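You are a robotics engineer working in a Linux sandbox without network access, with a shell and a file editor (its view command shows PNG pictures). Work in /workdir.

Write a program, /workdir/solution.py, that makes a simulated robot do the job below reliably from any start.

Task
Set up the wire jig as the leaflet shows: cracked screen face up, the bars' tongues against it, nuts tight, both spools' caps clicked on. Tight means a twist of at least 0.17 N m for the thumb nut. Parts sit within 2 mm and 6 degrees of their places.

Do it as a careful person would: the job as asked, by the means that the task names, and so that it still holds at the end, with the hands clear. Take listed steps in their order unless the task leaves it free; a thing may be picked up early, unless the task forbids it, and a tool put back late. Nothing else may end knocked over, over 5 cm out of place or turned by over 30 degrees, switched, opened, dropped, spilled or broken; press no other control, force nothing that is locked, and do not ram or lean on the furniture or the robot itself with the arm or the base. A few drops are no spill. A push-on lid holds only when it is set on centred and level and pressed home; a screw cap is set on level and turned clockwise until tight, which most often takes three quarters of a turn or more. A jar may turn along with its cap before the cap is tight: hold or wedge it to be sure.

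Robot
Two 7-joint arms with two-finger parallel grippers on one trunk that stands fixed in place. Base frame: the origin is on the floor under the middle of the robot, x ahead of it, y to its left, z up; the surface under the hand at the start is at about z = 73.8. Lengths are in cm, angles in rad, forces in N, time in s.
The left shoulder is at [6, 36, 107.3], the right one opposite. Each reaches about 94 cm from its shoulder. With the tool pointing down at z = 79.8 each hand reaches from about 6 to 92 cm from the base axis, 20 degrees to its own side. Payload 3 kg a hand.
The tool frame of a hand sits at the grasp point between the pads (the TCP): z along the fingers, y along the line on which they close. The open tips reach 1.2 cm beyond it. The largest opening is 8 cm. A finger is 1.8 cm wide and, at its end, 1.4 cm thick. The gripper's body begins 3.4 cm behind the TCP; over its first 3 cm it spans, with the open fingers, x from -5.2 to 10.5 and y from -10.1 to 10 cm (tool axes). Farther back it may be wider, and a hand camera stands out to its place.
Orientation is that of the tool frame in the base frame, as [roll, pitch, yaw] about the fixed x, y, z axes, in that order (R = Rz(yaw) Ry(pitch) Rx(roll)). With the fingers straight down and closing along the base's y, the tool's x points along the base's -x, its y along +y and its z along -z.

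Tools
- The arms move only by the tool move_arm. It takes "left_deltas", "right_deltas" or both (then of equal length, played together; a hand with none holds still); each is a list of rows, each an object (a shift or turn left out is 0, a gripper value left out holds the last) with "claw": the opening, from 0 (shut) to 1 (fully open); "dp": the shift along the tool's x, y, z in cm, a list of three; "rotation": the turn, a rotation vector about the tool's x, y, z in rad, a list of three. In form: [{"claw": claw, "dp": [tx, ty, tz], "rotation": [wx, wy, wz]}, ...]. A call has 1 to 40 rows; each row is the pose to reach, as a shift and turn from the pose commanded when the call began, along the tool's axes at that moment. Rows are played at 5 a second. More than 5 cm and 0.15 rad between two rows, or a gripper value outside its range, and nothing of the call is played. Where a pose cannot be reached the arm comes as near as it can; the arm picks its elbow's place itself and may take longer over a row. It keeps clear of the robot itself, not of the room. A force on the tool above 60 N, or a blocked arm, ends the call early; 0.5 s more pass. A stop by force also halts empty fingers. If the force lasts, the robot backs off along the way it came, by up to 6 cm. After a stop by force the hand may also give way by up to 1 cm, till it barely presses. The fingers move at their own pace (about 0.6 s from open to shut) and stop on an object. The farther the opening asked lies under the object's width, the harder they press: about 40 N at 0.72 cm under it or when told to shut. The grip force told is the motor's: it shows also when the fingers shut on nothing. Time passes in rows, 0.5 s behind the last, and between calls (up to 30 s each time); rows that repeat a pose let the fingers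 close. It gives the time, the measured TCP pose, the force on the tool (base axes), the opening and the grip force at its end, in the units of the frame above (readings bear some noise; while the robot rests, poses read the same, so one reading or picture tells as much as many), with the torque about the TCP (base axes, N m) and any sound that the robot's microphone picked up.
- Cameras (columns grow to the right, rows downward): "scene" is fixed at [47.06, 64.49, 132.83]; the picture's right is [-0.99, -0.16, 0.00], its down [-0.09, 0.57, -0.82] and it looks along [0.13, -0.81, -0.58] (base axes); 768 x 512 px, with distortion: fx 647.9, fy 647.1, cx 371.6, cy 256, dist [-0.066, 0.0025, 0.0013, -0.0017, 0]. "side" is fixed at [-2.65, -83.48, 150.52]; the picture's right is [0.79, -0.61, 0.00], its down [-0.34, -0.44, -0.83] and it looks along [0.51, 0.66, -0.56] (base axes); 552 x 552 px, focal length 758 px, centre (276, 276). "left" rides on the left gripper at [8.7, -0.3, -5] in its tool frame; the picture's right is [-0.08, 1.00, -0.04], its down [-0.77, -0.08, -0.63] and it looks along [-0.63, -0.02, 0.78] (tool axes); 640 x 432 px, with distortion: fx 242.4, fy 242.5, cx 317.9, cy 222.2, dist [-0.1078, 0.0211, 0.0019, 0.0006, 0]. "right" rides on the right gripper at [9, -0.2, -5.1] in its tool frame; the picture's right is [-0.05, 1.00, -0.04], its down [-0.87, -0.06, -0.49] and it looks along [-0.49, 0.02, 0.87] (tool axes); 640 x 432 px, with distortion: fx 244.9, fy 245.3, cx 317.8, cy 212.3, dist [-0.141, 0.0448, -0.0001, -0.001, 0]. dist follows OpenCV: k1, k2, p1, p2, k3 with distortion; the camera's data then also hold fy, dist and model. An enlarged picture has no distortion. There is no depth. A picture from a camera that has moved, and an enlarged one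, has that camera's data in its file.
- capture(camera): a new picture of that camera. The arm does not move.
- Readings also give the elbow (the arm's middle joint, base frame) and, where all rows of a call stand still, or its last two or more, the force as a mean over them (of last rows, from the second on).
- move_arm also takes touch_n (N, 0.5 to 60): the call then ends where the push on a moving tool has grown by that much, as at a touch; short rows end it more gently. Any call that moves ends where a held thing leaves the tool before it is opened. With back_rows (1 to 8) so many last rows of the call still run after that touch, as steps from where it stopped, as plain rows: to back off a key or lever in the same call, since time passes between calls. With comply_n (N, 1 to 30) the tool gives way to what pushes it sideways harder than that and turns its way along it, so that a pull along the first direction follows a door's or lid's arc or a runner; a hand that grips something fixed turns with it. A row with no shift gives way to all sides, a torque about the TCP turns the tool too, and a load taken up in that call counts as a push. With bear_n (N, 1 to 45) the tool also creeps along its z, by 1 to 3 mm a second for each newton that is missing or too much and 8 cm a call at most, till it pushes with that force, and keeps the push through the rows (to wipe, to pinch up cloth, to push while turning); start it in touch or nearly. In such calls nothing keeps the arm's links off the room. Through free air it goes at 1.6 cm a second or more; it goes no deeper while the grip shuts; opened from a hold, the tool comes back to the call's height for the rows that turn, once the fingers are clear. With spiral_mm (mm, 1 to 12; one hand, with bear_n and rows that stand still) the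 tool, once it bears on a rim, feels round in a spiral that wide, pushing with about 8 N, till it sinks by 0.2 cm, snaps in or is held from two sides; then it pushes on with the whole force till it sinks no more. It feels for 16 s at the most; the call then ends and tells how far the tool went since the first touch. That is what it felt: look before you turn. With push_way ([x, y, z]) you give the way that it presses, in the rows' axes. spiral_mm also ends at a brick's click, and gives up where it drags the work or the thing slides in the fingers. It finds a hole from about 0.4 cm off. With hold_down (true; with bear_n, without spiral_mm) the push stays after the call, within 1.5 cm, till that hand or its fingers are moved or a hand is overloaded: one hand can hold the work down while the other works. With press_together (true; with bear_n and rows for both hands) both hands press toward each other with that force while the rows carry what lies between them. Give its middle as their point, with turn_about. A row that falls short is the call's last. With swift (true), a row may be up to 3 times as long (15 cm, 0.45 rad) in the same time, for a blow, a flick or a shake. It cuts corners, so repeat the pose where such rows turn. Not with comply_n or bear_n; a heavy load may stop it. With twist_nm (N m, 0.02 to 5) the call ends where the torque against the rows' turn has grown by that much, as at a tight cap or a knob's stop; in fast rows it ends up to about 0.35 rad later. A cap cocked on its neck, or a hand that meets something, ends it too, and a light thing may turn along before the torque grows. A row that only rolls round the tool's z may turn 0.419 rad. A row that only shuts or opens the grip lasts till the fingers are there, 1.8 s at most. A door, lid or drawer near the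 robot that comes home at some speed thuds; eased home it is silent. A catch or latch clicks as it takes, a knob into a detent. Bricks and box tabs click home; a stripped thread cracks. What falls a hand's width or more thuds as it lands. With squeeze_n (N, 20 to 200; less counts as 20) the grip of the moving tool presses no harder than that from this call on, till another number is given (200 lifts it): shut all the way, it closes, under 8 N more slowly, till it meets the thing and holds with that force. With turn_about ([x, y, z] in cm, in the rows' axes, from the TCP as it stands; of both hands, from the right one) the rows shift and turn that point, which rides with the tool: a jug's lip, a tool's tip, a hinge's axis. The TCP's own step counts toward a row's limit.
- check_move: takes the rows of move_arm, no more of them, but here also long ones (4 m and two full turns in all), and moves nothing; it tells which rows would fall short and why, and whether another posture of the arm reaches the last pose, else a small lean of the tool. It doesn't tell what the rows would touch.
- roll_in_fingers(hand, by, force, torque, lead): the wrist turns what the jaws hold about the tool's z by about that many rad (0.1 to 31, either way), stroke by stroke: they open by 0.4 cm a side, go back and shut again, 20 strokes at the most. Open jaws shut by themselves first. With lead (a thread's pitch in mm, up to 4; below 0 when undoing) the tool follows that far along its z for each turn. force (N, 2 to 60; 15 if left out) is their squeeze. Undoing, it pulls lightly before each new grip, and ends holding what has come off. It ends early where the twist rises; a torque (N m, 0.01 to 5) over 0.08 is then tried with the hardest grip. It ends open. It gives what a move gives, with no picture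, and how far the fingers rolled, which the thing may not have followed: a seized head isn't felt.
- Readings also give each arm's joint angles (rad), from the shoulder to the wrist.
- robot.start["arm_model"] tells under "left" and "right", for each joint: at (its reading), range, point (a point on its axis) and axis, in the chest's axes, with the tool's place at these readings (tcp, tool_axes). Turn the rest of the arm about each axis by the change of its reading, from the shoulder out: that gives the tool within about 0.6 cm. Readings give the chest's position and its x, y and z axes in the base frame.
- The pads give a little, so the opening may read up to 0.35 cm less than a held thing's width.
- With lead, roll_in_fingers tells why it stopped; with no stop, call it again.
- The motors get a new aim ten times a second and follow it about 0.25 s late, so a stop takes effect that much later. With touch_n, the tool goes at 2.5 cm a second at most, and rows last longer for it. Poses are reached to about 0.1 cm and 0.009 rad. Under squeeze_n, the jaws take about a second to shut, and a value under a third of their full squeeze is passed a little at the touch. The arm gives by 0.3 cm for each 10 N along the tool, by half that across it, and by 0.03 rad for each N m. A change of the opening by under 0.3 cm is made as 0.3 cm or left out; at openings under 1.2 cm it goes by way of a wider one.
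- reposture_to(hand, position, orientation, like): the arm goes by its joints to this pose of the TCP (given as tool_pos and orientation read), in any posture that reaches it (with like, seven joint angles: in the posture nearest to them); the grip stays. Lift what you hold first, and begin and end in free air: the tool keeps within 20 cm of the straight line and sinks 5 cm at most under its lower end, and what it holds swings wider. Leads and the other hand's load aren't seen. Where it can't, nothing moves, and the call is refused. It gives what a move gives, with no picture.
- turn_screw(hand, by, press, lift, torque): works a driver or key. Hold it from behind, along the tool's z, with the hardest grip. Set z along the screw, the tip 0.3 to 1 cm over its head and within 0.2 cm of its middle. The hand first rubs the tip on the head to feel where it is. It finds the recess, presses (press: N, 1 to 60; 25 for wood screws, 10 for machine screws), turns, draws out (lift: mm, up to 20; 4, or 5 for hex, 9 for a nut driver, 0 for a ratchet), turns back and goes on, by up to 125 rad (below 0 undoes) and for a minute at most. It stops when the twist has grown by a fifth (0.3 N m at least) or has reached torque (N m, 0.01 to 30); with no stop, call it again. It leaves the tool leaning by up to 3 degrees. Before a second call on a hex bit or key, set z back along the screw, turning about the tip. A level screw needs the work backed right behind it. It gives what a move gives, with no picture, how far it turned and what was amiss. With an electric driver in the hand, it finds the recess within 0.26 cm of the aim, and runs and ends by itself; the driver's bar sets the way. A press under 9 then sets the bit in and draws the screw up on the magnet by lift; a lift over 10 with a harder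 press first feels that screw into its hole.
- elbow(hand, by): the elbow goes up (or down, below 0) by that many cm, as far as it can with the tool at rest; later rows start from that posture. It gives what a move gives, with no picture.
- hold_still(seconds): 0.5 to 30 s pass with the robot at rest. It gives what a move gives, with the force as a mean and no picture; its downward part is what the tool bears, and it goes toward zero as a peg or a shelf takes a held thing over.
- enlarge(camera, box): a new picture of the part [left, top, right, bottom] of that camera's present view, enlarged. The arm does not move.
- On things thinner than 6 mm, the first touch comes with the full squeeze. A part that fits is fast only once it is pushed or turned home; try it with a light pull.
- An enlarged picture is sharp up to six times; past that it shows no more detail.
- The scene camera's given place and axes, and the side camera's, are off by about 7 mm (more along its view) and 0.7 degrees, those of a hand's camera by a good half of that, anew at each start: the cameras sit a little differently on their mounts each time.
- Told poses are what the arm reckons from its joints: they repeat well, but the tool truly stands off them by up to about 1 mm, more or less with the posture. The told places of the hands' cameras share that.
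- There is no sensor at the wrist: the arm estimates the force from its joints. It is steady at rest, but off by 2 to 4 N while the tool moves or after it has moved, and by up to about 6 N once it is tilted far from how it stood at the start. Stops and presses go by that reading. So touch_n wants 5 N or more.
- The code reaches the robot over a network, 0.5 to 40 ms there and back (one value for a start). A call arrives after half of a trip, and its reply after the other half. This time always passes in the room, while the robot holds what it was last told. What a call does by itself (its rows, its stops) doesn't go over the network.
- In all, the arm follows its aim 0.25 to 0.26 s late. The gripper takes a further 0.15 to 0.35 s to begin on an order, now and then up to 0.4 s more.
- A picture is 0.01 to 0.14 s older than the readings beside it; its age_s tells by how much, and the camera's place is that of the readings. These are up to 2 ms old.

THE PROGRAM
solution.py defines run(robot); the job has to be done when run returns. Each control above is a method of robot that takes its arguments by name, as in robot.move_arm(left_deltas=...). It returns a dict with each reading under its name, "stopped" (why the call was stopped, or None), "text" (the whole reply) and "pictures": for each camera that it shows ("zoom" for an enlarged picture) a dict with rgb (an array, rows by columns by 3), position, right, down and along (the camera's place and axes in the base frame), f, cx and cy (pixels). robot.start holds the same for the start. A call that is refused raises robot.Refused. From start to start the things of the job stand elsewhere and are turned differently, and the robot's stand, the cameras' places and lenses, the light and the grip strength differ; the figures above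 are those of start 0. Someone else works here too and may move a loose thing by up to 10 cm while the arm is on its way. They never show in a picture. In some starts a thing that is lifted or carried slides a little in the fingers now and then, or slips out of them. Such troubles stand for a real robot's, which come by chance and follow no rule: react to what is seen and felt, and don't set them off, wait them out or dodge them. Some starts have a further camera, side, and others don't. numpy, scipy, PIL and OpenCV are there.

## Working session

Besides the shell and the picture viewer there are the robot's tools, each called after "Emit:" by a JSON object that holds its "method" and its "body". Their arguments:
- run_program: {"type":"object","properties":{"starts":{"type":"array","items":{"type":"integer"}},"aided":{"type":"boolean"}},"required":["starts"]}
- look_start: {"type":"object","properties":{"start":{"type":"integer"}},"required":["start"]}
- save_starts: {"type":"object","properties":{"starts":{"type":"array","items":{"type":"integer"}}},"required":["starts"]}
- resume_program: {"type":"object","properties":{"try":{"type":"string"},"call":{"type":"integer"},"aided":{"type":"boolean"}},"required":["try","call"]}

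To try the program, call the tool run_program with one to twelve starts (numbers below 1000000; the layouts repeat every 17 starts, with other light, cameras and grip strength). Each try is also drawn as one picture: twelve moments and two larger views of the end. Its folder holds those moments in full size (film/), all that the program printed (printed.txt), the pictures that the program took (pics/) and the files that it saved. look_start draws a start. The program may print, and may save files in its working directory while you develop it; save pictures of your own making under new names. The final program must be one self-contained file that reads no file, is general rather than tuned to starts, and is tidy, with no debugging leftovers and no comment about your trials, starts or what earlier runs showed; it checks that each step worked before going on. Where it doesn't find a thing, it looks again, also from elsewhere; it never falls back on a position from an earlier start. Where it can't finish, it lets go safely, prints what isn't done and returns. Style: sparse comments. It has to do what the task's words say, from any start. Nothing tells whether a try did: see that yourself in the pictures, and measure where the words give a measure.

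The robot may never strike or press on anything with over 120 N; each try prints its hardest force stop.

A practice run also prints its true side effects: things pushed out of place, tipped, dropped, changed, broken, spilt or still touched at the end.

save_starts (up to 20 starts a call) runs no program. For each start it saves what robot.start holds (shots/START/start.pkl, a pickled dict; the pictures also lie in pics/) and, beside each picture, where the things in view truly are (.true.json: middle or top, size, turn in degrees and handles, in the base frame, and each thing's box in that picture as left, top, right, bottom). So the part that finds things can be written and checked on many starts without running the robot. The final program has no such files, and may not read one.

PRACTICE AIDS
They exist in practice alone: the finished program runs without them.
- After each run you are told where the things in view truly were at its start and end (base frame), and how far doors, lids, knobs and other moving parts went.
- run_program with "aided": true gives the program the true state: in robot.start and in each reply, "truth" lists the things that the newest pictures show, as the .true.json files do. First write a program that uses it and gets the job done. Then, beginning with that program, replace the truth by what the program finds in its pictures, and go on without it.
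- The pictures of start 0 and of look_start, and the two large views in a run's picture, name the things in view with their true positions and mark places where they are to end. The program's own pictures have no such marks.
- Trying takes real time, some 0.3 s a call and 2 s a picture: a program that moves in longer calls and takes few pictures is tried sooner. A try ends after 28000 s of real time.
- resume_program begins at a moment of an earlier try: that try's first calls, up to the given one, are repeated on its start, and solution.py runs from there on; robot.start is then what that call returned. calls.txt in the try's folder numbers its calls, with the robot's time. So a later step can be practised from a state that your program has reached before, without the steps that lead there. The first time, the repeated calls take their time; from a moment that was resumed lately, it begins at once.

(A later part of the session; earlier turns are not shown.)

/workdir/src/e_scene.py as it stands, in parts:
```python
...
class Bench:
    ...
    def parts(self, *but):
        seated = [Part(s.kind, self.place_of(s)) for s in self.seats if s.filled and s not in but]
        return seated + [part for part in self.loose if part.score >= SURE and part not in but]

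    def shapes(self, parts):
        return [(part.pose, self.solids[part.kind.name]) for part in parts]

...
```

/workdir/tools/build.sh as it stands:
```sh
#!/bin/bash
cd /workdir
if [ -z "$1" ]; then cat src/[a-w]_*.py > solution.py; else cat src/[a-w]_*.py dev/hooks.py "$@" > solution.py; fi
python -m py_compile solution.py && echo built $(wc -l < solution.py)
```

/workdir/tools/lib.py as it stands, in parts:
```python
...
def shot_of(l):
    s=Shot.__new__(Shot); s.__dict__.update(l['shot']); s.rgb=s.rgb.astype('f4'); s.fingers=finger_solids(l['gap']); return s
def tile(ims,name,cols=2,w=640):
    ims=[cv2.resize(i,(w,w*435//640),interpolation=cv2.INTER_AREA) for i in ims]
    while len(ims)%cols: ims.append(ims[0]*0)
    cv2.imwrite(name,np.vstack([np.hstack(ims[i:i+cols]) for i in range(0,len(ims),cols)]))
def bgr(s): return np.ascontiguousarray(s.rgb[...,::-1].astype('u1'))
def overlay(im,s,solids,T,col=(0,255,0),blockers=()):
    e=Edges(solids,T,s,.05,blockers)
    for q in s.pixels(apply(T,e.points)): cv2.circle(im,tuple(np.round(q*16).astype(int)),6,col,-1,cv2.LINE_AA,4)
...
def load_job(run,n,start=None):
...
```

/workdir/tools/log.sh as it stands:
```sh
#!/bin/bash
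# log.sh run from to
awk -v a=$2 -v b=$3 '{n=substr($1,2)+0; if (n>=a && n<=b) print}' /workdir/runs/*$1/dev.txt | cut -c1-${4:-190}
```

```bash
cd /workdir; tools/log.sh 037_start170005 636 660 250; grep -n "snap" runs/037_start170015/dev.txt | cut -c1-60; tools/log.sh 037_start170015 678 695 220
```

```text
[636] press_home/set_gap R2 t 1239.8 [68.39, -12.57, 82.99] F [-0.4, -2.6, 1.6] T 0.14 g 3.6 0.1 J 0.1 0.7 0.3 -0.5 
[638]    fit ['plate'] 0.77 [ 62.664 -11.366  75.886] d [-0.002  0.008  0.056] r [ 0. -0. -0.]
[638]    sits far cap 0.91 [-0.002 -0.016  0.003] [0.1 0.2 0. ]
[639] rise/move R5 t 1245.2 [68.38, -12.47, 102.05] F [-0.1, -1.8, 0.7] T 0.28 g 3.6 0.0 J 0.1 0.4 0.3 -0.6 
[640] park/move R12 t 1248.3 [39.84, -48.0, 108.04] F [-1.3, -2.3, 1.4] T 0.11 g 3.6 0.2 J -0.3 -0.6 -0.0 -0.3 
[641] travel/move L24 t 1254.8 [35.4, -34.31, 79.81] F [-1.3, 0.5, -0.9] T 0.01 g 4.59 0.1 J -1.6 -1.2 2.5 -0.9 
[643]    part cap 0.92 [ 35.297 -34.508  74.376] d [-0.135 -0.203 -0.072] r [-0.3  0.1 -4.2] slope 0 1.8
[643] PLAN cap 0.3 left pitch 0 slopes 0 0 w 1.5 at [ 35.297 -34.508  74.376] to [ 56.782 -10.186  77.442]
[644] straddle/move L1 t 1259.6 [35.35, -34.5, 78.09] F [0.4, 2.1, 0.1] T 0.12 g 2.98 0.1 J -1.6 -1.2 2.5 -0.9 
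[645] <genexpr>/feel L6 touch_n=8 t 1261.3 [35.25, -34.49, 76.11] F [-0.8, 1.0, -1.7] T 0.17 g 2.47 0.2 J -1.6 -1.3 2.4 -1.0 
[646] pick/set_gap L2 squeeze_n=20 t 1263.0 [35.36, -34.47, 76.11] F [-0.2, 0.7, -1.3] T 0.08 g 1.46 18.9 J -1.6 -1.3 2.4 -1.0 
[647] travel/move L12 t 1266.7 [56.71, -10.23, 81.26] F [0.8, 2.1, 0.0] T 0.06 g 1.46 19.0 J -1.7 -1.0 2.3 -1.2 
[649]    fit ['cap'] 0.88 [ 56.797 -10.303  79.51 ] d [ 0.108 -0.023 -0.028] r [ 0.3 -0.1 -0.1]
[649]    fit ['plate'] 0.30 [ 62.753 -11.38   75.844] d [ 0.089 -0.014  0.014] r [-0.   0.   0.6]
[649]    fit ['plate'] 0.20 [ 62.543 -11.322  75.792] d [ 0.179  0.044 -0.038] r [0.  0.  0.6]
[649]    fit ['plate'] 0.27 [ 62.8   -11.429  75.943] d [-0.164 -0.063  0.113] r [ 0.  -0.  -0.4]
[649]    fit ['plate'] 0.38 [ 62.715 -11.69   75.919] d [ 0.051 -0.024  0.089] r [0.  0.  0.6]
[649]    fit ['plate'] 0.22 [ 62.635 -11.787  75.82 ] d [ 0.271 -0.121 -0.01 ] r [-0. -0.  0.]
[649]    fit ['plate'] 0.39 [ 62.85  -11.665  75.925] d [-0.114  0.001  0.095] r [ 0.  -0.   0.9]
[649]    fit ['plate'] 0.23 [ 62.737 -11.124  75.774] d [ 0.073 -0.057 -0.056] r [-0.  -0.  -0.5]
[649]    fit ['plate'] 0.19 [ 62.483 -11.157  75.817] d [ 0.119 -0.09  -0.013] r [-0.   0.   0.3]
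[649]    fit ['plate'] 0.32 [ 62.782 -11.241  75.84 ] d [-0.182 -0.175  0.01 ] r [-0.  -0.   0.3]
[649]    fit ['plate'] 0.27 [ 62.691 -11.682  75.824] d [ 0.07  -0.108 -0.006] r [ 0.   0.  -0.1]
[649]    fit ['plate'] 0.25 [ 62.628 -11.783  75.78 ] d [ 0.057 -0.003 -0.05 ] r [-0.   0.   0.8]
[649]    fit ['plate'] 0.19 [ 62.54  -12.099  75.786] d [ 0.059 -0.014 -0.044] r [0.  0.  0.5]
[649]    fit ['plate'] 0.16 [ 62.423 -12.519  75.812] d [ 0.047 -0.133 -0.018] r [-0.  -0.  -0.6]
[649] PRINT Trouble: the plate is no longer where it lay
[651] rise/move L1 t 1273.1 [56.7, -10.19, 82.2] F [0.3, 0.6, 2.1] T -0.05 g 1.46 19.3 J -1.7 -1.0 2.3 -1.2 
[652] travel/move L6 t 1274.9 [46.39, 1.0, 78.23] F [-0.7, 1.0, 0.7] T 0.04 g 1.46 18.8 J -1.5 -0.8 2.3 -1.5 
[653] lay_down/feel L8 touch_n=6 t 1277.0 [46.42, 1.02, 76.56] F [-0.2, 0.6, -0.3] T 0.26 g 1.46 19.1 J -1.6 -0.8 2.3 -1.5 stopped in row 8 (left hand): touch
[654] let_go/set_gap L2 t 1278.3 [46.42, 1.02, 76.56] F [-0.3, 0.5, -0.3] T 0.25 g 2.36 0.0 J -1.6 -0.8 2.3 -1.5 
[655] rise/move L1 t 1279.0 [46.41, 1.03, 80.07] F [-0.6, 0.7, -0.8] T -0.04 g 2.36 0.1 J -1.5 -0.7 2.3 -1.5 
[656] rise/move L6 t 1280.8 [46.41, 1.02, 101.99] F [-0.3, 1.5, -1.4] T -0.06 g 2.36 0.1 J -0.9 -0.4 1.6 -1.2 
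[657] park/move L12 t 1284.5 [40.07, 47.9, 108.02] F [-1.1, 0.5, -1.0] T -0.07 g 2.36 0.1 J -1.1 -0.8 0.7 -0.7 
[658] travel/straighten Lposition=[ 40.07  47.9  108.02] orientation=[-3.14  0.    3.14] like=[ 0.   -0.5   0.    2.6   0.    1.05  0.  ] t 1287.5 [40.05, 47.89, 108.02] F [-0.5, 3.0, -0.2] T 0.08 g 2.36 0.1 J -0.1 -0.6 -0.2 -0.2 
[659] travel/move L18 t 1292.4 [57.42, -10.63, 103.73] F [-1.7, 1.1, -1.9] T -0.12 g 8.01 0.1 J 0.5 0.7 0.4 0.6 
667:[691] fit_part/press_home L1 t 1251.7 [80.24, 14.0, 80.2
699:[723] fit_part/press_home L1 t 1292.0 [68.42, 12.87, 80.
[679]    fit ['plate'] 0.91 [74.267 13.44  75.878] d [ 0.007 -0.01  -0.012] r [ 0.  0. -0.]
[679]    sits far cap 0.89 [-0.036  0.02   0.114] [-0.1 -0.1  0. ]
[680] travel/move L3 t 1242.8 [80.17, 14.04, 81.94] F [1.1, -1.5, 0.2] T 0.08 g 0.0 3.5 J 0.2 1.1 0.1 -0.7 
[681] press_home/set_gap L2 t 1243.8 [80.16, 14.04, 81.91] F [1.1, -1.6, 0.2] T 0.06 g 0.0 3.4 J 0.2 1.1 0.1 -0.7 
[682] fit_part/press_home L4 t 1245.1 [80.27, 14.01, 80.35] F [-3.2, -0.5, 11.7] T 0.09 g 0.0 3.5 J 0.2 1.1 0.1 -0.7 
[683] fit_part/press_home L1 t 1245.8 [80.28, 14.0, 80.34] F [-5.5, 0.1, 15.1] T 0.1 g 0.0 3.2 J 0.2 1.1 0.1 -0.7 
[684] fit_part/press_home L1 t 1246.6 [80.27, 13.99, 80.34] F [-5.0, -0.1, 19.6] T 0.1 g 0.0 3.6 J 0.2 1.1 0.1 -0.7 
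[685] fit_part/press_home L1 t 1247.3 [80.28, 13.99, 80.33] F [-6.2, -0.8, 22.4] T 0.12 g 0.0 3.0 J 0.2 1.1 0.1 -0.7 
[686] fit_part/press_home L1 t 1248.0 [80.27, 13.99, 80.32] F [-5.1, -1.0, 26.5] T 0.09 g 0.0 3.2 J 0.2 1.1 0.1 -0.7 
[687] fit_part/press_home L1 t 1248.8 [80.27, 13.99, 80.32] F [-3.7, -0.9, 29.1] T 0.09 g 0.0 2.6 J 0.2 1.1 0.1 -0.7 
[688] fit_part/press_home L1 t 1249.5 [80.27, 13.98, 80.31] F [-7.0, 0.1, 34.4] T 0.1 g 0.0 3.0 J 0.2 1.1 0.1 -0.7 
[689] fit_part/press_home L1 t 1250.2 [80.27, 13.98, 80.31] F [-5.3, -0.1, 36.0] T 0.09 g 0.0 2.8 J 0.2 1.1 0.1 -0.7 
[690] fit_part/press_home L1 t 1250.9 [80.26, 13.98, 80.3] F [-4.8, -0.3, 38.6] T 0.1 g 0.0 3.3 J 0.2 1.1 0.1 -0.7 
[691] fit_part/press_home L1 t 1251.7 [80.24, 14.0, 80.22] F [-6.5, 0.7, 42.3] T 0.0 g 0.0 2.9 J 0.2 1.1 0.1 -0.7  heard: snap heard
[692] press_home/move L6 t 1253.4 [80.23, 13.99, 82.82] F [0.2, -1.7, -0.8] T -0.1 g 0.0 3.1 J 0.2 1.0 0.1 -0.7 
[693] press_home/set_gap L2 t 1254.7 [80.24, 13.98, 82.85] F [0.2, -1.6, -0.6] T -0.11 g 3.6 0.0 J 0.2 1.0 0.1 -0.7 
[695]    fit ['plate'] 0.90 [74.294 13.438 75.899] d [ 0.027 -0.002  0.009] r [ 0.   0.  -0.1]
[695]    sits far cap 0.94 [-0.028  0.001  0.025] [-0.1 -0.2 -0. ]
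```

```bash
cd /workdir; grep -h "passed its limit" runs/03[0-5]*/dev.txt | cut -c1-260; python - <<'E'
exec(open('tools/lib.py').read())
j=load_job('037_start170005',648); b=j.bench
s=shot_of(j.shots[649]); im=bgr(s); im2=im.copy(); overlay(im2,s,b.solids['plate'],b.plate,blockers=b.shapes(b.parts()))
tile([im,im2],'tmp/a.png',2)
E
```

```text
[604] pick/set_gap R2 squeeze_n=20 t 1121.0 [35.2, -34.36, 75.89] F [1.9, 0.5, 4.2] T 0.12 g 1.48 16.2 J 1.6 0.7 -1.1 -0.8 stopped in row 1 (right hand): the force on the tool passed its limit at 60 N (the readings are from after the stop) stops so far: 1, the
[100] let_go/set_gap L2 t 190.4 [71.06, 1.66, 78.05] F [1.6, 0.7, -1.0] T 0.02 g 1.6 0.1 J 0.2 1.0 0.4 -1.0 stopped in row 1 (left hand): the force on the tool passed its limit at 60 N (the readings are from after the stop) stops so far: 1, the hardest at 60 N
[716] <genexpr>/feel R5 touch_n=8 t 1286.6 [35.2, -34.36, 75.91] F [0.4, -0.4, -1.9] T 0.14 g 2.4 0.2 J 0.1 0.2 0.0 -0.0 stopped in row 5 (right hand): the force on the tool passed its limit at 60 N (the readings are from after the stop) stops so far: 1, the h
```

View /workdir/tmp/a.png

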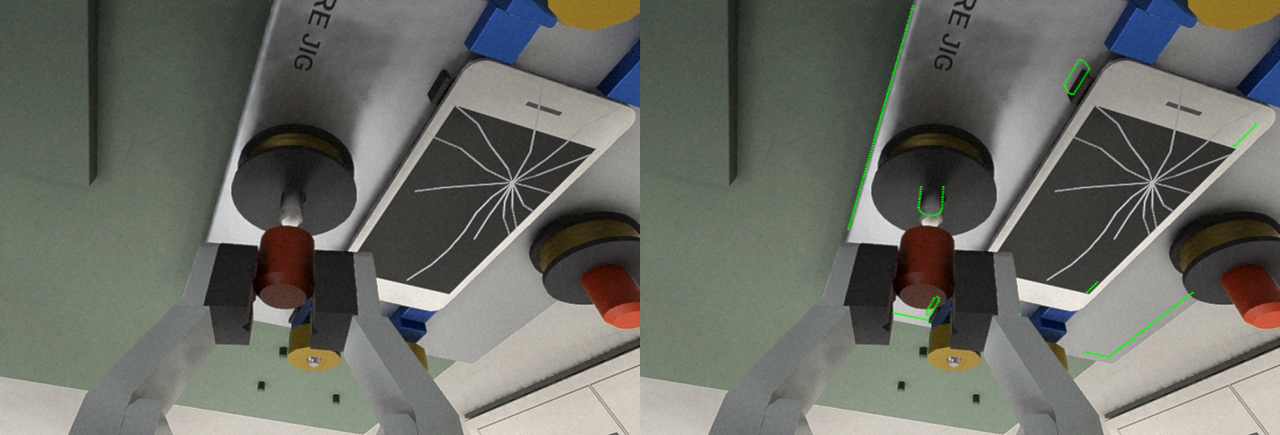

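```bash
cd /workdir; tools/build.sh; cmp solution.py old/clean_v7.py && echo same; ls runs/036_start170000/film; ls runs/036_start170000/pics | tail -4; python - <<'E'
import cv2,glob,numpy as np
ims=[]
for r in sorted(glob.glob('runs/036_start*')):
    f=sorted(glob.glob(r+'/pics/*.png'))[-1]
    im=cv2.resize(cv2.imread(f),(480,326),interpolation=cv2.INTER_AREA); cv2.putText(im,r[-6:],(5,20),0,.7,(0,0,255),2); ims.append(im)
cv2.imwrite('tmp/a.png',np.vstack([np.hstack(ims[i:i+3]) for i in range(0,12,3)]))
E
```

```text
built 1588
same
00_0s.png
01_41s.png
02_68s.png
03_116s.png
04_178s.png
05_224s.png
06_328s.png
07_409s.png
08_566s.png
09_775s.png
10_862s.png
11_1008s.png
621_zoom.json
621_zoom.png
624_zoom.json
624_zoom.png
```

View /workdir/tmp/a.png

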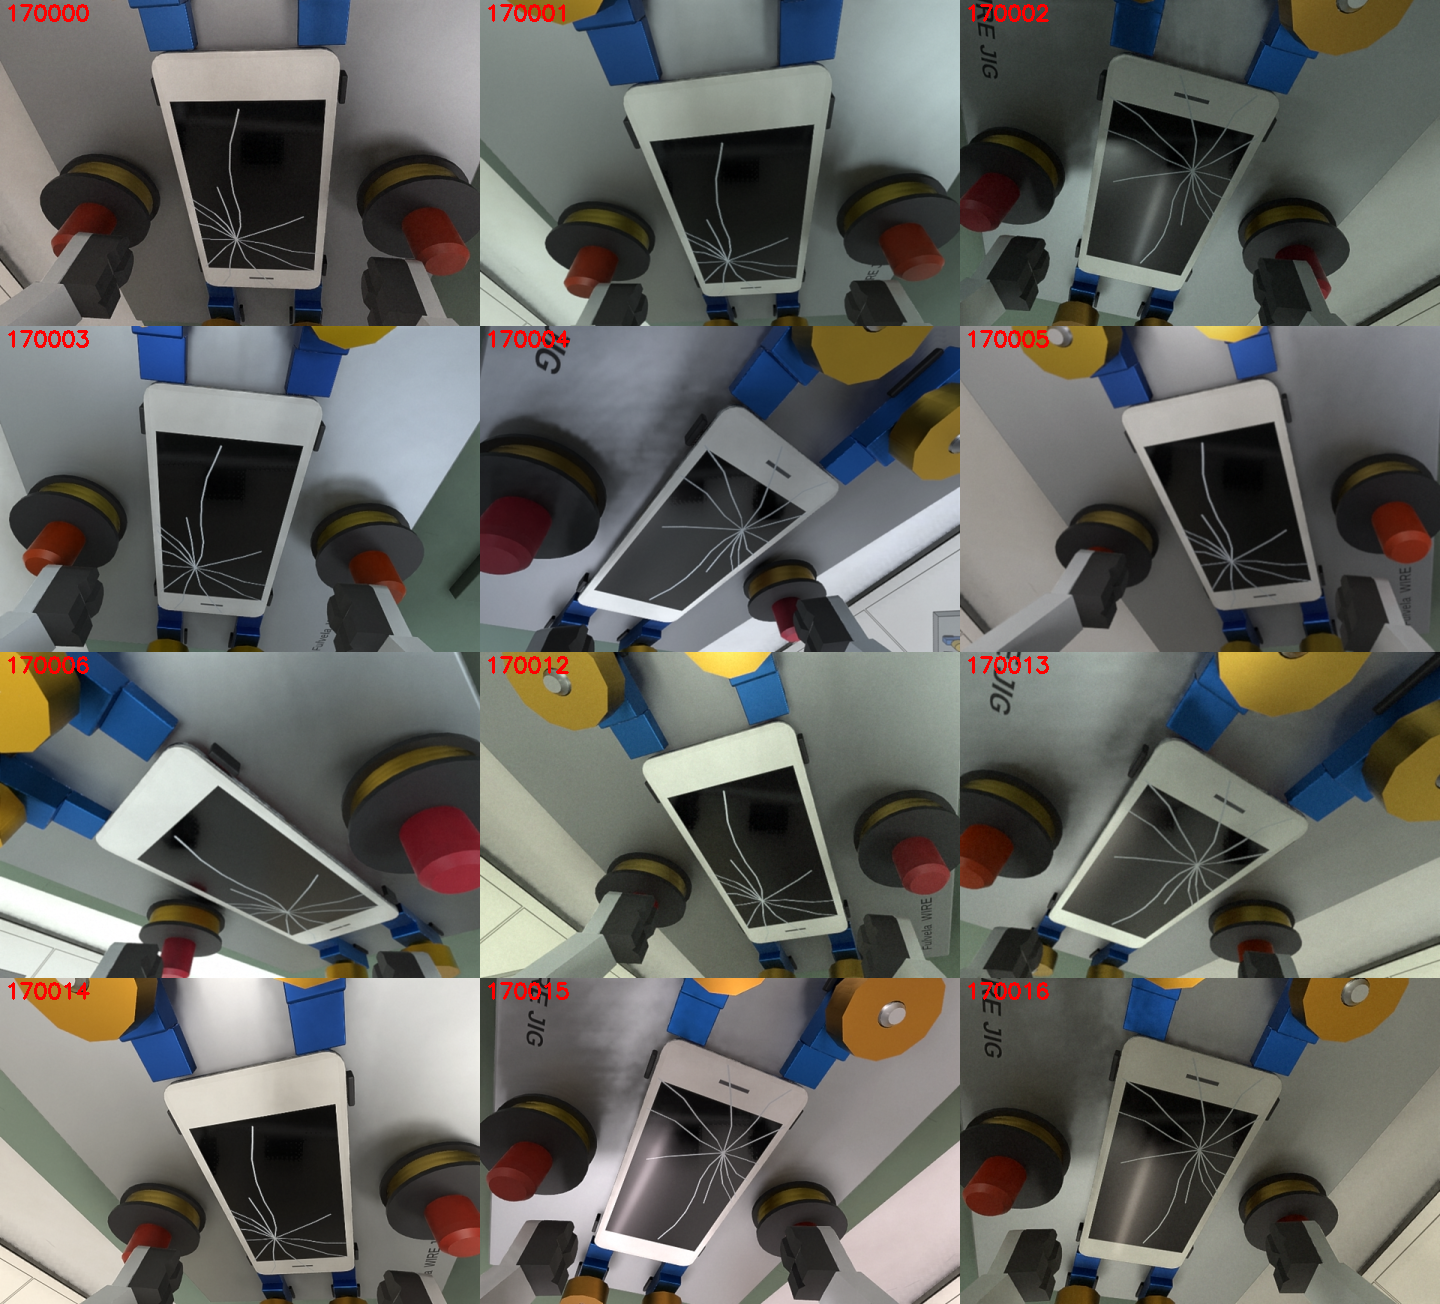

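Emit:
{"method": "run_program", "body": {"starts": [170007,170008,170009,170010,170011,281937,402318,553871,618204,734059,846612,927483]}}

```text
start 170007: the program ran to its end; ended at 1233 s after 654 calls; force stops 0; side effects: none; picture: runs/038_start170007/film.png
truly, at the start (base frame, cm): cracked screen middle [59.9, -8.0, 76.0], turned 168.0 degrees; clamp bar middle [87.5, 8.3, 75.7], turned 97.0 degrees; clamp bar middle [79.0, 9.7, 75.7], turned -172.0 degrees; clamp bar middle [72.9, 10.1, 75.7], turned -106.0 degrees; clamp bar middle [64.5, 4.1, 75.7], turned -136.0 degrees; wire spool middle [58.8, -19.5, 75.8], turned -94.0 degrees; wire spool middle [62.0, -34.9, 75.8], turned -99.0 degrees; thumb nut middle [78.6, -30.4, 75.9], turned -28.0 degrees; thumb nut middle [74.3, -31.5, 75.9], turned -118.0 degrees; thumb nut middle [71.5, -25.1, 75.9], turned 32.0 degrees; thumb nut middle [70.5, -35.5, 75.9], turned 12.0 degrees; spindle cap middle [51.4, -28.4, 76.0], turned 170.0 degrees; spindle cap middle [51.4, -34.3, 76.0], turned 54.0 degrees; cotton bud pot middle [51.7, -56.2, 79.4], turned -17.0 degrees; jig board middle [69.3, -9.4, 75.3], turned -100.0 degrees; spray cap middle [70.1, -59.3, 76.0], turned 134.0 degrees
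truly, at the end (base frame, cm): cracked screen middle [72.9, -10.3, 77.1], turned -10.0 degrees; clamp bar middle [69.3, -18.0, 77.0], turned -99.0 degrees; clamp bar middle [72.1, -1.9, 77.0], turned 81.0 degrees; clamp bar middle [73.6, -18.7, 77.0], turned -100.0 degrees; clamp bar middle [76.4, -2.6, 77.0], turned 80.0 degrees; wire spool middle [67.1, -9.3, 77.5], turned -119.0 degrees; wire spool middle [78.7, -11.3, 77.5], turned -113.0 degrees; thumb nut middle [73.6, -19.3, 78.2], turned -59.0 degrees; thumb nut middle [72.1, -1.3, 78.2], turned 151.0 degrees; thumb nut middle [69.3, -18.6, 78.2], turned -73.0 degrees; thumb nut middle [76.5, -2.0, 78.2], turned -13.0 degrees; spindle cap middle [78.7, -11.3, 78.9], turned -169.0 degrees; spindle cap middle [67.0, -9.3, 78.9], turned -171.0 degrees; cotton bud pot middle [51.7, -56.2, 79.4], turned -17.0 degrees
Trouble: the bar is no longer where it lay
The wire jig is set up.

start 170008: the program ran to its end; ended at 1232 s after 659 calls; force stops 0; side effects: none; picture: runs/038_start170008/film.png
truly, at the start (base frame, cm): cracked screen middle [59.0, 1.6, 76.2], turned 19.0 degrees; clamp bar middle [77.0, 19.9, 75.9], turned 126.0 degrees; clamp bar middle [71.6, 23.0, 75.9], turned 161.0 degrees; clamp bar middle [69.0, 18.9, 75.9], turned -40.0 degrees; clamp bar middle [61.8, 22.1, 75.9], turned -16.0 degrees; wire spool middle [66.1, -14.6, 76.0], turned -60.0 degrees; wire spool middle [70.1, -23.7, 76.0], turned -91.0 degrees; thumb nut middle [78.6, -12.2, 76.1], turned -8.0 degrees; thumb nut middle [80.1, -22.3, 76.1], turned -171.0 degrees; thumb nut middle [71.3, -14.7, 76.1], turned 162.0 degrees; thumb nut middle [74.1, -26.4, 76.1], turned -129.0 degrees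; spindle cap middle [59.9, -8.3, 76.2], turned 118.0 degrees; spindle cap middle [55.4, -25.0, 76.2], turned 104.0 degrees; cotton bud pot middle [67.5, -45.6, 79.5], turned 125.0 degrees; jig board middle [68.3, 1.7, 75.4], turned -88.0 degrees; wire jig plate middle [74.4, 1.9, 77.4], turned -88.0 degrees
truly, at the end (base frame, cm): cracked screen middle [74.5, 1.9, 77.3], turned 2.0 degrees; clamp bar middle [76.5, 10.4, 77.2], turned 92.0 degrees; clamp bar middle [72.0, 10.3, 77.2], turned 92.0 degrees; clamp bar middle [77.1, -6.5, 77.2], turned -87.0 degrees; clamp bar middle [72.6, -6.7, 77.2], turned -88.0 degrees; wire spool middle [80.6, 2.1, 77.7], turned 17.0 degrees; wire spool middle [68.4, 1.6, 77.7], turned -104.0 degrees; thumb nut middle [72.6, -7.2, 78.4], turned 98.0 degrees; thumb nut middle [71.9, 10.8, 78.4], turned 126.0 degrees; thumb nut middle [76.4, 11.0, 78.4], turned 95.0 degrees; thumb nut middle [77.1, -7.1, 78.4], turned -28.0 degrees; spindle cap middle [80.6, 2.1, 79.2], turned 150.0 degrees; spindle cap middle [68.4, 1.7, 79.2], turned 139.0 degrees; cotton bud pot middle [67.5, -45.6, 79.5], turned 125.0 degrees
Trouble: the left arm did not get through (stopped in row 7 (left hand): the held thing left the tool; the commanded pose is now the measured one)
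Trouble: the right arm did not get through (stopped in row 5 (right hand): the held thing left the tool; the commanded pose is now the measured one)
The wire jig is set up.

start 170009: the program ran to its end; ended at 1247 s after 670 calls; force stops 0; side effects: none; picture: runs/038_start170009/film.png
truly, at the start (base frame, cm): cracked screen middle [63.0, 2.1, 74.6], turned -8.0 degrees; clamp bar middle [82.6, 20.3, 74.3], turned -75.0 degrees; clamp bar middle [78.1, 16.2, 74.3], turned -22.0 degrees; clamp bar middle [69.8, 16.4, 74.3], turned 14.0 degrees; clamp bar middle [69.1, 22.3, 74.3], turned 101.0 degrees; wire spool middle [64.9, -13.1, 74.4], turned -85.0 degrees; wire spool middle [63.8, -21.8, 74.4], turned -175.0 degrees; thumb nut middle [78.0, -14.6, 74.4], turned 33.0 degrees; thumb nut middle [81.7, -19.1, 74.4], turned -153.0 degrees; thumb nut middle [71.0, -15.5, 74.4], turned -170.0 degrees; thumb nut middle [72.8, -26.4, 74.4], turned 147.0 degrees; spindle cap middle [60.4, -11.5, 74.5], turned 70.0 degrees; spindle cap middle [60.9, -25.0, 74.5], turned -80.0 degrees; spray can middle [62.1, -46.8, 85.0], turned 155.0 degrees; solvent bottle middle [77.1, -39.6, 80.4], turned 62.0 degrees; spray cap middle [73.6, -48.3, 74.5], turned 121.0 degrees
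truly, at the end (base frame, cm): cracked screen middle [75.2, 0.3, 75.6], turned -8.0 degrees; clamp bar middle [71.9, -7.4, 75.6], turned -98.0 degrees; clamp bar middle [76.2, -7.9, 75.6], turned -98.0 degrees; clamp bar middle [74.1, 8.6, 75.6], turned 83.0 degrees; clamp bar middle [78.4, 8.1, 75.6], turned 82.0 degrees; wire spool middle [69.4, 1.1, 76.0], turned -34.0 degrees; wire spool middle [80.9, -0.4, 76.0], turned -175.0 degrees; thumb nut middle [78.4, 8.6, 76.7], turned -44.0 degrees; thumb nut middle [74.1, 9.2, 76.7], turned 118.0 degrees; thumb nut middle [76.1, -8.5, 76.7], turned 153.0 degrees; thumb nut middle [71.8, -7.9, 76.7], turned 61.0 degrees; spindle cap middle [80.9, -0.4, 77.4], turned 24.0 degrees; spindle cap middle [69.4, 1.2, 77.4], turned -41.0 degrees; spray can middle [62.1, -46.8, 85.0], turned 155.0 degrees
The wire jig is set up.

start 170010: the program ran to its end; ended at 1198 s after 644 calls; force stops 0; side effects: none; picture: runs/038_start170010/film.png
truly, at the start (base frame, cm): cracked screen middle [52.4, -5.3, 76.0], turned -7.0 degrees; clamp bar middle [76.6, 12.3, 75.6], turned -105.0 degrees; clamp bar middle [70.6, 11.6, 75.6], turned -90.0 degrees; clamp bar middle [61.7, 11.6, 75.6], turned -161.0 degrees; clamp bar middle [61.8, 7.1, 75.6], turned 177.0 degrees; wire spool middle [57.8, -21.7, 75.8], turned -46.0 degrees; wire spool middle [55.8, -31.6, 75.8], turned 67.0 degrees; thumb nut middle [74.2, -22.4, 75.8], turned -16.0 degrees; thumb nut middle [70.9, -35.8, 75.8], turned 134.0 degrees; thumb nut middle [63.6, -27.8, 75.8], turned -118.0 degrees; thumb nut middle [62.6, -32.6, 75.8], turned 140.0 degrees; spindle cap middle [51.9, -21.5, 75.9], turned -4.0 degrees; spindle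 cap middle [46.5, -26.4, 75.9], turned 36.0 degrees; jig board middle [62.0, -6.5, 75.2], turned -95.0 degrees; wire jig plate middle [68.0, -7.0, 77.1], turned -95.0 degrees; spray bottle middle [56.0, -48.4, 79.1], turned 106.0 degrees
truly, at the end (base frame, cm): cracked screen middle [68.2, -7.3, 77.0], turned -6.0 degrees; clamp bar middle [66.8, 1.2, 77.0], turned 85.0 degrees; clamp bar middle [69.7, -15.9, 77.0], turned -96.0 degrees; clamp bar middle [71.3, 0.8, 77.0], turned 84.0 degrees; clamp bar middle [65.2, -15.4, 77.0], turned -96.0 degrees; wire spool middle [74.3, -7.9, 77.4], turned -67.0 degrees; wire spool middle [62.2, -6.7, 77.4], turned 23.0 degrees; thumb nut middle [71.4, 1.4, 78.2], turned -115.0 degrees; thumb nut middle [65.1, -16.0, 78.2], turned 117.0 degrees; thumb nut middle [66.9, 1.9, 78.2], turned 91.0 degrees; thumb nut middle [69.6, -16.4, 78.2], turned 69.0 degrees; spindle cap middle [74.2, -7.9, 78.9], turned -9.0 degrees; spindle cap middle [62.2, -6.7, 78.9], turned 50.0 degrees; spray bottle middle [56.0, -48.4, 79.1], turned 106.0 degrees; spray cap middle [66.7, -56.6, 75.8], turned 61.0 degrees
Trouble: the right arm did not get through (stopped in row 9 (right hand): the held thing left the tool; the commanded pose is now the measured one)
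The wire jig is set up.

start 170011: the program ran to its end; ended at 1059 s after 599 calls; force stops 0; side effects: none; picture: runs/038_start170011/film.png
truly, at the start (base frame, cm): cracked screen middle [50.2, 19.5, 75.8], turned -6.0 degrees; clamp bar middle [70.6, 41.1, 75.5], turned 8.0 degrees; clamp bar middle [67.8, 39.6, 75.5], turned 126.0 degrees; clamp bar middle [58.0, 36.2, 75.5], turned -108.0 degrees; clamp bar middle [49.9, 39.9, 75.5], turned 165.0 degrees; wire spool middle [56.1, 3.5, 75.6], turned 144.0 degrees; wire spool middle [60.5, -3.4, 75.6], turned 100.0 degrees; thumb nut middle [73.9, 5.9, 75.7], turned 21.0 degrees; thumb nut middle [74.9, -2.2, 75.7], turned -38.0 degrees; thumb nut middle [66.3, 1.6, 75.7], turned -25.0 degrees; thumb nut middle [69.4, -3.0, 75.7], turned -66.0 degrees; spindle cap middle [48.0, 3.6, 75.8], turned -87.0 degrees; spindle cap middle [52.2, -5.7, 75.8], turned -108.0 degrees; cotton bud pot middle [59.9, -27.5, 79.1], turned 88.0 degrees; spray can middle [67.1, 62.1, 86.2], turned 138.0 degrees; wire jig plate middle [65.6, 21.0, 77.0], turned -83.0 degrees
truly, at the end (base frame, cm): cracked screen middle [65.8, 21.1, 76.9], turned 7.0 degrees; clamp bar middle [69.0, 12.9, 76.8], turned -84.0 degrees; clamp bar middle [64.5, 12.5, 76.8], turned -84.0 degrees; clamp bar middle [62.6, 29.2, 76.8], turned 97.0 degrees; clamp bar middle [67.0, 29.8, 76.8], turned 97.0 degrees; wire spool middle [71.8, 21.8, 77.3], turned -156.0 degrees; wire spool middle [59.7, 20.4, 77.3], turned -178.0 degrees; thumb nut middle [69.0, 12.4, 78.0], turned -51.0 degrees; thumb nut middle [64.6, 11.9, 78.0], turned -101.0 degrees; thumb nut middle [62.5, 29.7, 78.0], turned -20.0 degrees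; thumb nut middle [66.9, 30.3, 78.0], turned -110.0 degrees; spindle cap middle [71.8, 21.8, 78.7], turned -59.0 degrees; spindle cap middle [59.7, 20.4, 78.7], turned -87.0 degrees; spray can middle [67.1, 62.1, 86.2], turned 138.0 degrees; cotton bud pot middle [59.9, -27.5, 79.1], turned 88.0 degrees
Trouble: the bar is no longer where it lay
The wire jig is set up.

start 281937: the program ran to its end; ended at 1208 s after 657 calls; force stops 0; side effects: none; picture: runs/038_start281937/film.png
truly, at the start (base frame, cm): cracked screen middle [63.0, 2.1, 74.6], turned -8.0 degrees; clamp bar middle [82.6, 20.3, 74.3], turned -75.0 degrees; clamp bar middle [78.1, 16.2, 74.3], turned -22.0 degrees; clamp bar middle [69.8, 16.4, 74.3], turned 14.0 degrees; clamp bar middle [69.1, 22.3, 74.3], turned 101.0 degrees; wire spool middle [64.9, -13.1, 74.4], turned -85.0 degrees; wire spool middle [63.8, -21.8, 74.4], turned -175.0 degrees; thumb nut middle [78.0, -14.6, 74.4], turned 33.0 degrees; thumb nut middle [81.7, -19.1, 74.4], turned -153.0 degrees; thumb nut middle [71.0, -15.5, 74.4], turned -170.0 degrees; thumb nut middle [72.8, -26.4, 74.4], turned 147.0 degrees; spindle cap middle [60.4, -11.5, 74.5], turned 70.0 degrees; spindle cap middle [60.9, -25.0, 74.5], turned -80.0 degrees; spray can middle [62.1, -46.8, 85.0], turned 155.0 degrees; jig board middle [71.6, 1.0, 73.8], turned -97.0 degrees; solvent bottle middle [77.1, -39.6, 80.4], turned 62.0 degrees
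truly, at the end (base frame, cm): cracked screen middle [75.3, 0.4, 75.6], turned -8.0 degrees; clamp bar middle [72.0, -7.3, 75.6], turned -98.0 degrees; clamp bar middle [74.3, 8.7, 75.6], turned 83.0 degrees; clamp bar middle [78.6, 8.1, 75.6], turned 82.0 degrees; clamp bar middle [76.3, -7.9, 75.6], turned -98.0 degrees; wire spool middle [69.6, 1.2, 76.0], turned -26.0 degrees; wire spool middle [81.0, -0.5, 76.0], turned -62.0 degrees; thumb nut middle [74.3, 9.3, 76.7], turned -76.0 degrees; thumb nut middle [71.9, -7.8, 76.7], turned 108.0 degrees; thumb nut middle [78.6, 8.7, 76.7], turned 80.0 degrees; thumb nut middle [76.2, -8.4, 76.7], turned 97.0 degrees; spindle cap middle [81.0, -0.4, 77.4], turned 23.0 degrees; spindle cap middle [69.5, 1.2, 77.4], turned -37.0 degrees; spray can middle [62.1, -46.8, 85.0], turned 155.0 degrees
Trouble: the bar is no longer where it lay
The wire jig is set up.

start 402318: the program ran to its end; ended at 1106 s after 578 calls; force stops 0; side effects: none; picture: runs/038_start402318/film.png
truly, at the start (base frame, cm): cracked screen middle [61.6, -0.5, 75.4], turned 3.0 degrees; clamp bar middle [81.8, 17.9, 75.1], turned 123.0 degrees; clamp bar middle [73.8, 18.0, 75.1], turned -63.0 degrees; clamp bar middle [67.9, 19.5, 75.1], turned 99.0 degrees; clamp bar middle [62.7, 13.1, 75.1], turned -148.0 degrees; wire spool middle [60.8, -15.3, 75.2], turned -173.0 degrees; wire spool middle [64.2, -26.4, 75.2], turned 62.0 degrees; thumb nut middle [84.8, -15.0, 75.3], turned -141.0 degrees; thumb nut middle [85.3, -25.3, 75.3], turned -127.0 degrees; thumb nut middle [71.0, -16.0, 75.3], turned 98.0 degrees; thumb nut middle [71.8, -27.0, 75.3], turned -37.0 degrees; spindle cap middle [56.9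, -18.6, 75.4], turned 149.0 degrees; spindle cap middle [57.0, -26.1, 75.4], turned -144.0 degrees; spray bottle middle [59.3, -43.4, 78.7], turned -171.0 degrees; cotton bud pot middle [70.9, -47.3, 78.8], turned -24.0 degrees; jig board middle [70.6, -0.8, 74.7], turned -90.0 degrees
truly, at the end (base frame, cm): cracked screen middle [76.7, -0.9, 76.5], turned 0.0 degrees; clamp bar middle [74.5, -9.1, 76.4], turned -90.0 degrees; clamp bar middle [78.9, -9.1, 76.4], turned -90.0 degrees; clamp bar middle [78.9, 7.4, 76.4], turned 90.0 degrees; clamp bar middle [74.5, 7.4, 76.4], turned 90.0 degrees; wire spool middle [82.6, -0.9, 76.9], turned 156.0 degrees; wire spool middle [70.8, -0.9, 76.9], turned -29.0 degrees; thumb nut middle [74.5, -9.7, 77.6], turned -99.0 degrees; thumb nut middle [74.5, 7.9, 77.6], turned -58.0 degrees; thumb nut middle [78.9, 7.9, 77.6], turned 165.0 degrees; thumb nut middle [78.9, -9.7, 77.6], turned 92.0 degrees; spindle cap middle [82.6, -0.9, 78.3], turned -106.0 degrees; spindle cap middle [70.8, -0.9, 78.4], turned -129.0 degrees; spray bottle middle [59.3, -43.4, 78.7], turned -171.0 degrees; cotton bud pot middle [70.9, -47.3, 78.8], turned -24.0 degrees
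The wire jig is set up.

start 553871: the program ran to its end; ended at 984 s after 535 calls; force stops 0; side effects: none; picture: runs/038_start553871/film.png
truly, at the start (base frame, cm): cracked screen middle [50.2, 19.5, 75.8], turned -6.0 degrees; clamp bar middle [70.6, 41.1, 75.5], turned 8.0 degrees; clamp bar middle [67.8, 39.6, 75.5], turned 126.0 degrees; clamp bar middle [58.0, 36.2, 75.5], turned -108.0 degrees; clamp bar middle [49.9, 39.9, 75.5], turned 165.0 degrees; wire spool middle [56.1, 3.5, 75.6], turned 144.0 degrees; wire spool middle [60.5, -3.4, 75.6], turned 100.0 degrees; thumb nut middle [73.9, 5.9, 75.7], turned 21.0 degrees; thumb nut middle [74.9, -2.2, 75.7], turned -38.0 degrees; thumb nut middle [66.3, 1.6, 75.7], turned -25.0 degrees; thumb nut middle [69.4, -3.0, 75.7], turned -66.0 degrees; spindle cap middle [48.0, 3.6, 75.8], turned -87.0 degrees; spindle cap middle [52.2, -5.7, 75.8], turned -108.0 degrees; cotton bud pot middle [59.9, -27.5, 79.1], turned 88.0 degrees; spray bottle middle [83.5, -20.8, 79.3], turned -58.0 degrees; spray cap middle [75.8, -28.7, 75.8], turned 120.0 degrees
truly, at the end (base frame, cm): cracked screen middle [65.6, 21.0, 76.9], turned 7.0 degrees; clamp bar middle [68.8, 13.0, 76.8], turned -83.0 degrees; clamp bar middle [64.4, 12.4, 76.8], turned -83.0 degrees; clamp bar middle [62.4, 29.1, 76.8], turned 98.0 degrees; clamp bar middle [66.8, 29.6, 76.8], turned 97.0 degrees; wire spool middle [59.6, 20.3, 77.3], turned -141.0 degrees; wire spool middle [71.6, 21.8, 77.3], turned 168.0 degrees; thumb nut middle [66.7, 30.2, 78.0], turned -14.0 degrees; thumb nut middle [64.5, 11.8, 78.0], turned -105.0 degrees; thumb nut middle [68.9, 12.4, 78.0], turned -71.0 degrees; thumb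 nut middle [62.2, 29.7, 78.0], turned -52.0 degrees; spindle cap middle [71.6, 21.8, 78.7], turned -57.0 degrees; spindle cap middle [59.6, 20.3, 78.7], turned -94.0 degrees; spray can middle [67.1, 62.1, 86.2], turned 138.0 degrees; cotton bud pot middle [59.9, -27.5, 79.1], turned 88.0 degrees
The wire jig is set up.

start 618204: the program ran to its end; ended at 1121 s after 645 calls; force stops 0; side effects: none; picture: runs/038_start618204/film.png
truly, at the start (base frame, cm): cracked screen middle [51.6, 1.3, 75.5], turned 0.0 degrees; clamp bar middle [72.9, 22.6, 75.2], turned -81.0 degrees; clamp bar middle [65.8, 21.9, 75.2], turned 167.0 degrees; clamp bar middle [63.6, 17.8, 75.2], turned -77.0 degrees; clamp bar middle [55.3, 15.3, 75.2], turned 96.0 degrees; wire spool middle [52.2, -17.6, 75.3], turned 15.0 degrees; wire spool middle [53.0, -23.6, 75.3], turned 72.0 degrees; thumb nut middle [73.8, -17.9, 75.4], turned 84.0 degrees; thumb nut middle [73.7, -28.2, 75.4], turned 21.0 degrees; thumb nut middle [63.5, -17.9, 75.4], turned -16.0 degrees; thumb nut middle [62.8, -21.8, 75.4], turned -100.0 degrees; spindle cap middle [53.1, -7.3, 75.5], turned 141.0 degrees; spindle cap middle [44.9, -21.6, 75.5], turned 90.0 degrees; cotton bud pot middle [46.0, -39.8, 78.9], turned 45.0 degrees; jig board middle [60.6, 1.5, 74.8], turned -92.0 degrees; wire jig plate middle [66.6, 1.2, 76.7], turned -92.0 degrees
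truly, at the end (base frame, cm): cracked screen middle [66.8, 1.2, 76.6], turned -2.0 degrees; clamp bar middle [64.2, -7.0, 76.5], turned -92.0 degrees; clamp bar middle [64.9, 9.6, 76.5], turned 88.0 degrees; clamp bar middle [68.6, -7.2, 76.5], turned -92.0 degrees; clamp bar middle [69.4, 9.5, 76.5], turned 88.0 degrees; wire spool middle [72.8, 0.9, 77.0], turned 73.0 degrees; wire spool middle [60.8, 1.5, 77.0], turned 85.0 degrees; thumb nut middle [69.4, 10.0, 77.7], turned -102.0 degrees; thumb nut middle [64.2, -7.6, 77.7], turned -134.0 degrees; thumb nut middle [68.6, -7.8, 77.7], turned 139.0 degrees; thumb nut middle [65.0, 10.2, 77.7], turned -16.0 degrees; spindle cap middle [72.8, 1.0, 78.4], turned 148.0 degrees; spindle cap middle [60.8, 1.5, 78.4], turned 103.0 degrees; cotton bud pot middle [46.0, -39.8, 78.9], turned 45.0 degrees; spray cap middle [68.0, -49.3, 75.4], turned 61.0 degrees
The wire jig is set up.

start 734059: the program ran to its end; ended at 1097 s after 657 calls; force stops 0; side effects: none; picture: runs/038_start734059/film.png
truly, at the start (base frame, cm): cracked screen middle [51.6, 1.3, 75.5], turned 0.0 degrees; clamp bar middle [72.9, 22.6, 75.2], turned -81.0 degrees; clamp bar middle [65.8, 21.9, 75.2], turned 167.0 degrees; clamp bar middle [63.6, 17.8, 75.2], turned -77.0 degrees; clamp bar middle [55.3, 15.3, 75.2], turned 96.0 degrees; wire spool middle [52.2, -17.6, 75.3], turned 15.0 degrees; wire spool middle [53.0, -23.6, 75.3], turned 72.0 degrees; thumb nut middle [73.8, -17.9, 75.4], turned 84.0 degrees; thumb nut middle [73.7, -28.2, 75.4], turned 21.0 degrees; thumb nut middle [63.5, -17.9, 75.4], turned -16.0 degrees; thumb nut middle [62.8, -21.8, 75.4], turned -100.0 degrees; spindle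 cap middle [53.1, -7.3, 75.5], turned 141.0 degrees; spindle cap middle [44.9, -21.6, 75.5], turned 90.0 degrees; cotton bud pot middle [46.0, -39.8, 78.9], turned 45.0 degrees; wire jig plate middle [66.6, 1.2, 76.7], turned -92.0 degrees; jig board middle [60.6, 1.5, 74.8], turned -92.0 degrees
truly, at the end (base frame, cm): cracked screen middle [66.7, 1.2, 76.6], turned -2.0 degrees; clamp bar middle [64.2, -7.0, 76.5], turned -92.0 degrees; clamp bar middle [64.8, 9.6, 76.5], turned 88.0 degrees; clamp bar middle [68.6, -7.3, 76.5], turned -92.0 degrees; clamp bar middle [69.3, 9.4, 76.5], turned 88.0 degrees; wire spool middle [72.7, 0.9, 77.0], turned 74.0 degrees; wire spool middle [60.7, 1.4, 77.0], turned 99.0 degrees; thumb nut middle [69.2, 10.0, 77.7], turned -106.0 degrees; thumb nut middle [64.1, -7.6, 77.7], turned -147.0 degrees; thumb nut middle [64.8, 10.2, 77.7], turned 77.0 degrees; thumb nut middle [68.6, -7.8, 77.7], turned 55.0 degrees; spindle cap middle [72.7, 1.0, 78.4], turned 154.0 degrees; spindle cap middle [60.7, 1.4, 78.4], turned 105.0 degrees; cotton bud pot middle [46.0, -39.8, 78.9], turned 45.0 degrees; spray cap middle [68.0, -49.3, 75.4], turned 61.0 degrees
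The wire jig is set up.

start 846612: the program ran to its end; ended at 1080 s after 620 calls; force stops 0; side effects: none; picture: runs/038_start846612/film.png
truly, at the start (base frame, cm): cracked screen middle [48.0, -11.1, 75.1], turned 160.0 degrees; clamp bar middle [68.8, 4.1, 74.7], turned -77.0 degrees; clamp bar middle [64.2, 7.3, 74.7], turned 78.0 degrees; clamp bar middle [59.5, 5.6, 74.7], turned -119.0 degrees; clamp bar middle [55.5, 10.3, 74.7], turned 100.0 degrees; wire spool middle [46.8, -26.4, 74.9], turned 82.0 degrees; wire spool middle [52.7, -33.8, 74.9], turned 56.0 degrees; thumb nut middle [68.3, -28.3, 74.9], turned -5.0 degrees; thumb nut middle [62.8, -36.3, 74.9], turned -94.0 degrees; thumb nut middle [54.9, -29.1, 74.9], turned -51.0 degrees; thumb nut middle [58.2, -39.2, 74.9], turned 25.0 degrees; spindle cap middle [44.6, -20.6, 75.0], turned 156.0 degrees; spindle cap middle [40.5, -31.9, 75.0], turned 143.0 degrees; wire jig plate middle [62.7, -12.4, 76.2], turned -97.0 degrees; jig board middle [56.8, -11.7, 74.3], turned -97.0 degrees; wire jig leaflet middle [87.8, -14.5, 86.7], turned -96.0 degrees
truly, at the end (base frame, cm): cracked screen middle [62.9, -12.4, 76.1], turned -7.0 degrees; clamp bar middle [59.7, -20.3, 76.1], turned -97.0 degrees; clamp bar middle [61.7, -4.0, 76.1], turned 83.0 degrees; clamp bar middle [64.0, -20.9, 76.1], turned -97.0 degrees; clamp bar middle [66.1, -4.6, 76.1], turned 83.0 degrees; wire spool middle [57.0, -11.7, 76.5], turned 142.0 degrees; wire spool middle [68.8, -13.2, 76.5], turned 34.0 degrees; thumb nut middle [66.1, -4.0, 77.2], turned -28.0 degrees; thumb nut middle [59.6, -20.9, 77.2], turned 178.0 degrees; thumb nut middle [61.8, -3.5, 77.2], turned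 -152.0 degrees; thumb nut middle [63.9, -21.4, 77.2], turned -3.0 degrees; spindle cap middle [68.7, -13.2, 77.9], turned 151.0 degrees; spindle cap middle [57.0, -11.7, 77.9], turned 151.0 degrees; spray bottle middle [65.5, -57.3, 79.0], turned -94.0 degrees; spray cap middle [60.7, -61.1, 75.2], turned 63.0 degrees
The wire jig is set up.

start 927483: the program ran to its end; ended at 970 s after 497 calls; force stops 0; side effects: wj nut3 is still touched; picture: runs/038_start927483/film.png
truly, at the start (base frame, cm): cracked screen middle [63.9, -1.5, 74.9], turned 0.0 degrees; clamp bar middle [90.3, 19.8, 74.4], turned -147.0 degrees; clamp bar middle [75.3, 18.8, 74.5], turned -54.0 degrees; clamp bar middle [72.5, 14.3, 74.5], turned -178.0 degrees; clamp bar middle [67.7, 21.2, 74.5], turned 80.0 degrees; wire spool middle [71.4, -17.0, 74.7], turned 75.0 degrees; wire spool middle [67.9, -24.7, 74.7], turned -161.0 degrees; thumb nut middle [85.7, -16.6, 74.7], turned -4.0 degrees; thumb nut middle [84.0, -20.8, 74.7], turned 24.0 degrees; thumb nut middle [78.2, -16.5, 74.7], turned 117.0 degrees; thumb nut middle [76.7, -23.3, 74.7], turned -133.0 degrees; spindle cap middle [59.7, -11.6, 74.8], turned -43.0 degrees; spindle cap middle [60.6, -23.0, 74.8], turned 94.0 degrees; solvent bottle middle [63.4, -46.0, 80.6], turned 143.0 degrees; jig board middle [73.6, -1.3, 74.1], turned -90.0 degrees; wire jig plate middle [79.7, -1.4, 76.0], turned -90.0 degrees
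truly, at the end (base frame, cm): cracked screen middle [76.1, -1.4, 75.9], turned 1.0 degrees; clamp bar middle [74.0, -9.8, 75.9], turned -88.0 degrees; clamp bar middle [78.5, -9.7, 75.9], turned -89.0 degrees; clamp bar middle [73.6, 6.9, 75.9], turned 91.0 degrees; clamp bar middle [78.1, 7.0, 75.9], turned 91.0 degrees; wire spool middle [71.4, -17.0, 74.7], turned 75.0 degrees; wire spool middle [67.9, -24.8, 74.7], turned -161.0 degrees; thumb nut middle [85.7, -16.6, 74.7], turned -4.0 degrees; thumb nut middle [78.1, 7.6, 77.1], turned 93.0 degrees; thumb nut middle [73.6, 7.5, 77.1], turned 108.0 degrees; thumb nut middle [40.1, -48.0, 107.3], turned 163.0 degrees; spindle cap middle [59.7, -11.6, 74.8], turned -43.0 degrees; spindle cap middle [60.7, -23.0, 74.8], turned 94.0 degrees; solvent bottle middle [63.4, -46.0, 80.6], turned 143.0 degrees
Trouble: the fingers met something on their way down
Trouble: the nut is no longer where it lay
Trouble: the right arm did not get through (out of reach)
Trouble: the right arm did not get through (out of reach)
Trouble: the right arm did not get through (out of reach)
Trouble: the right arm did not get through (out of reach)
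Trouble: the right arm did not get through (out of reach)
Trouble: the right arm did not get through (out of reach)
Trouble: the right arm did not get through (out of reach)
Trouble: the right arm did not get through (out of reach)
Not done: far right nut, near right nut, far spool, near spool, far cap, near cap
```

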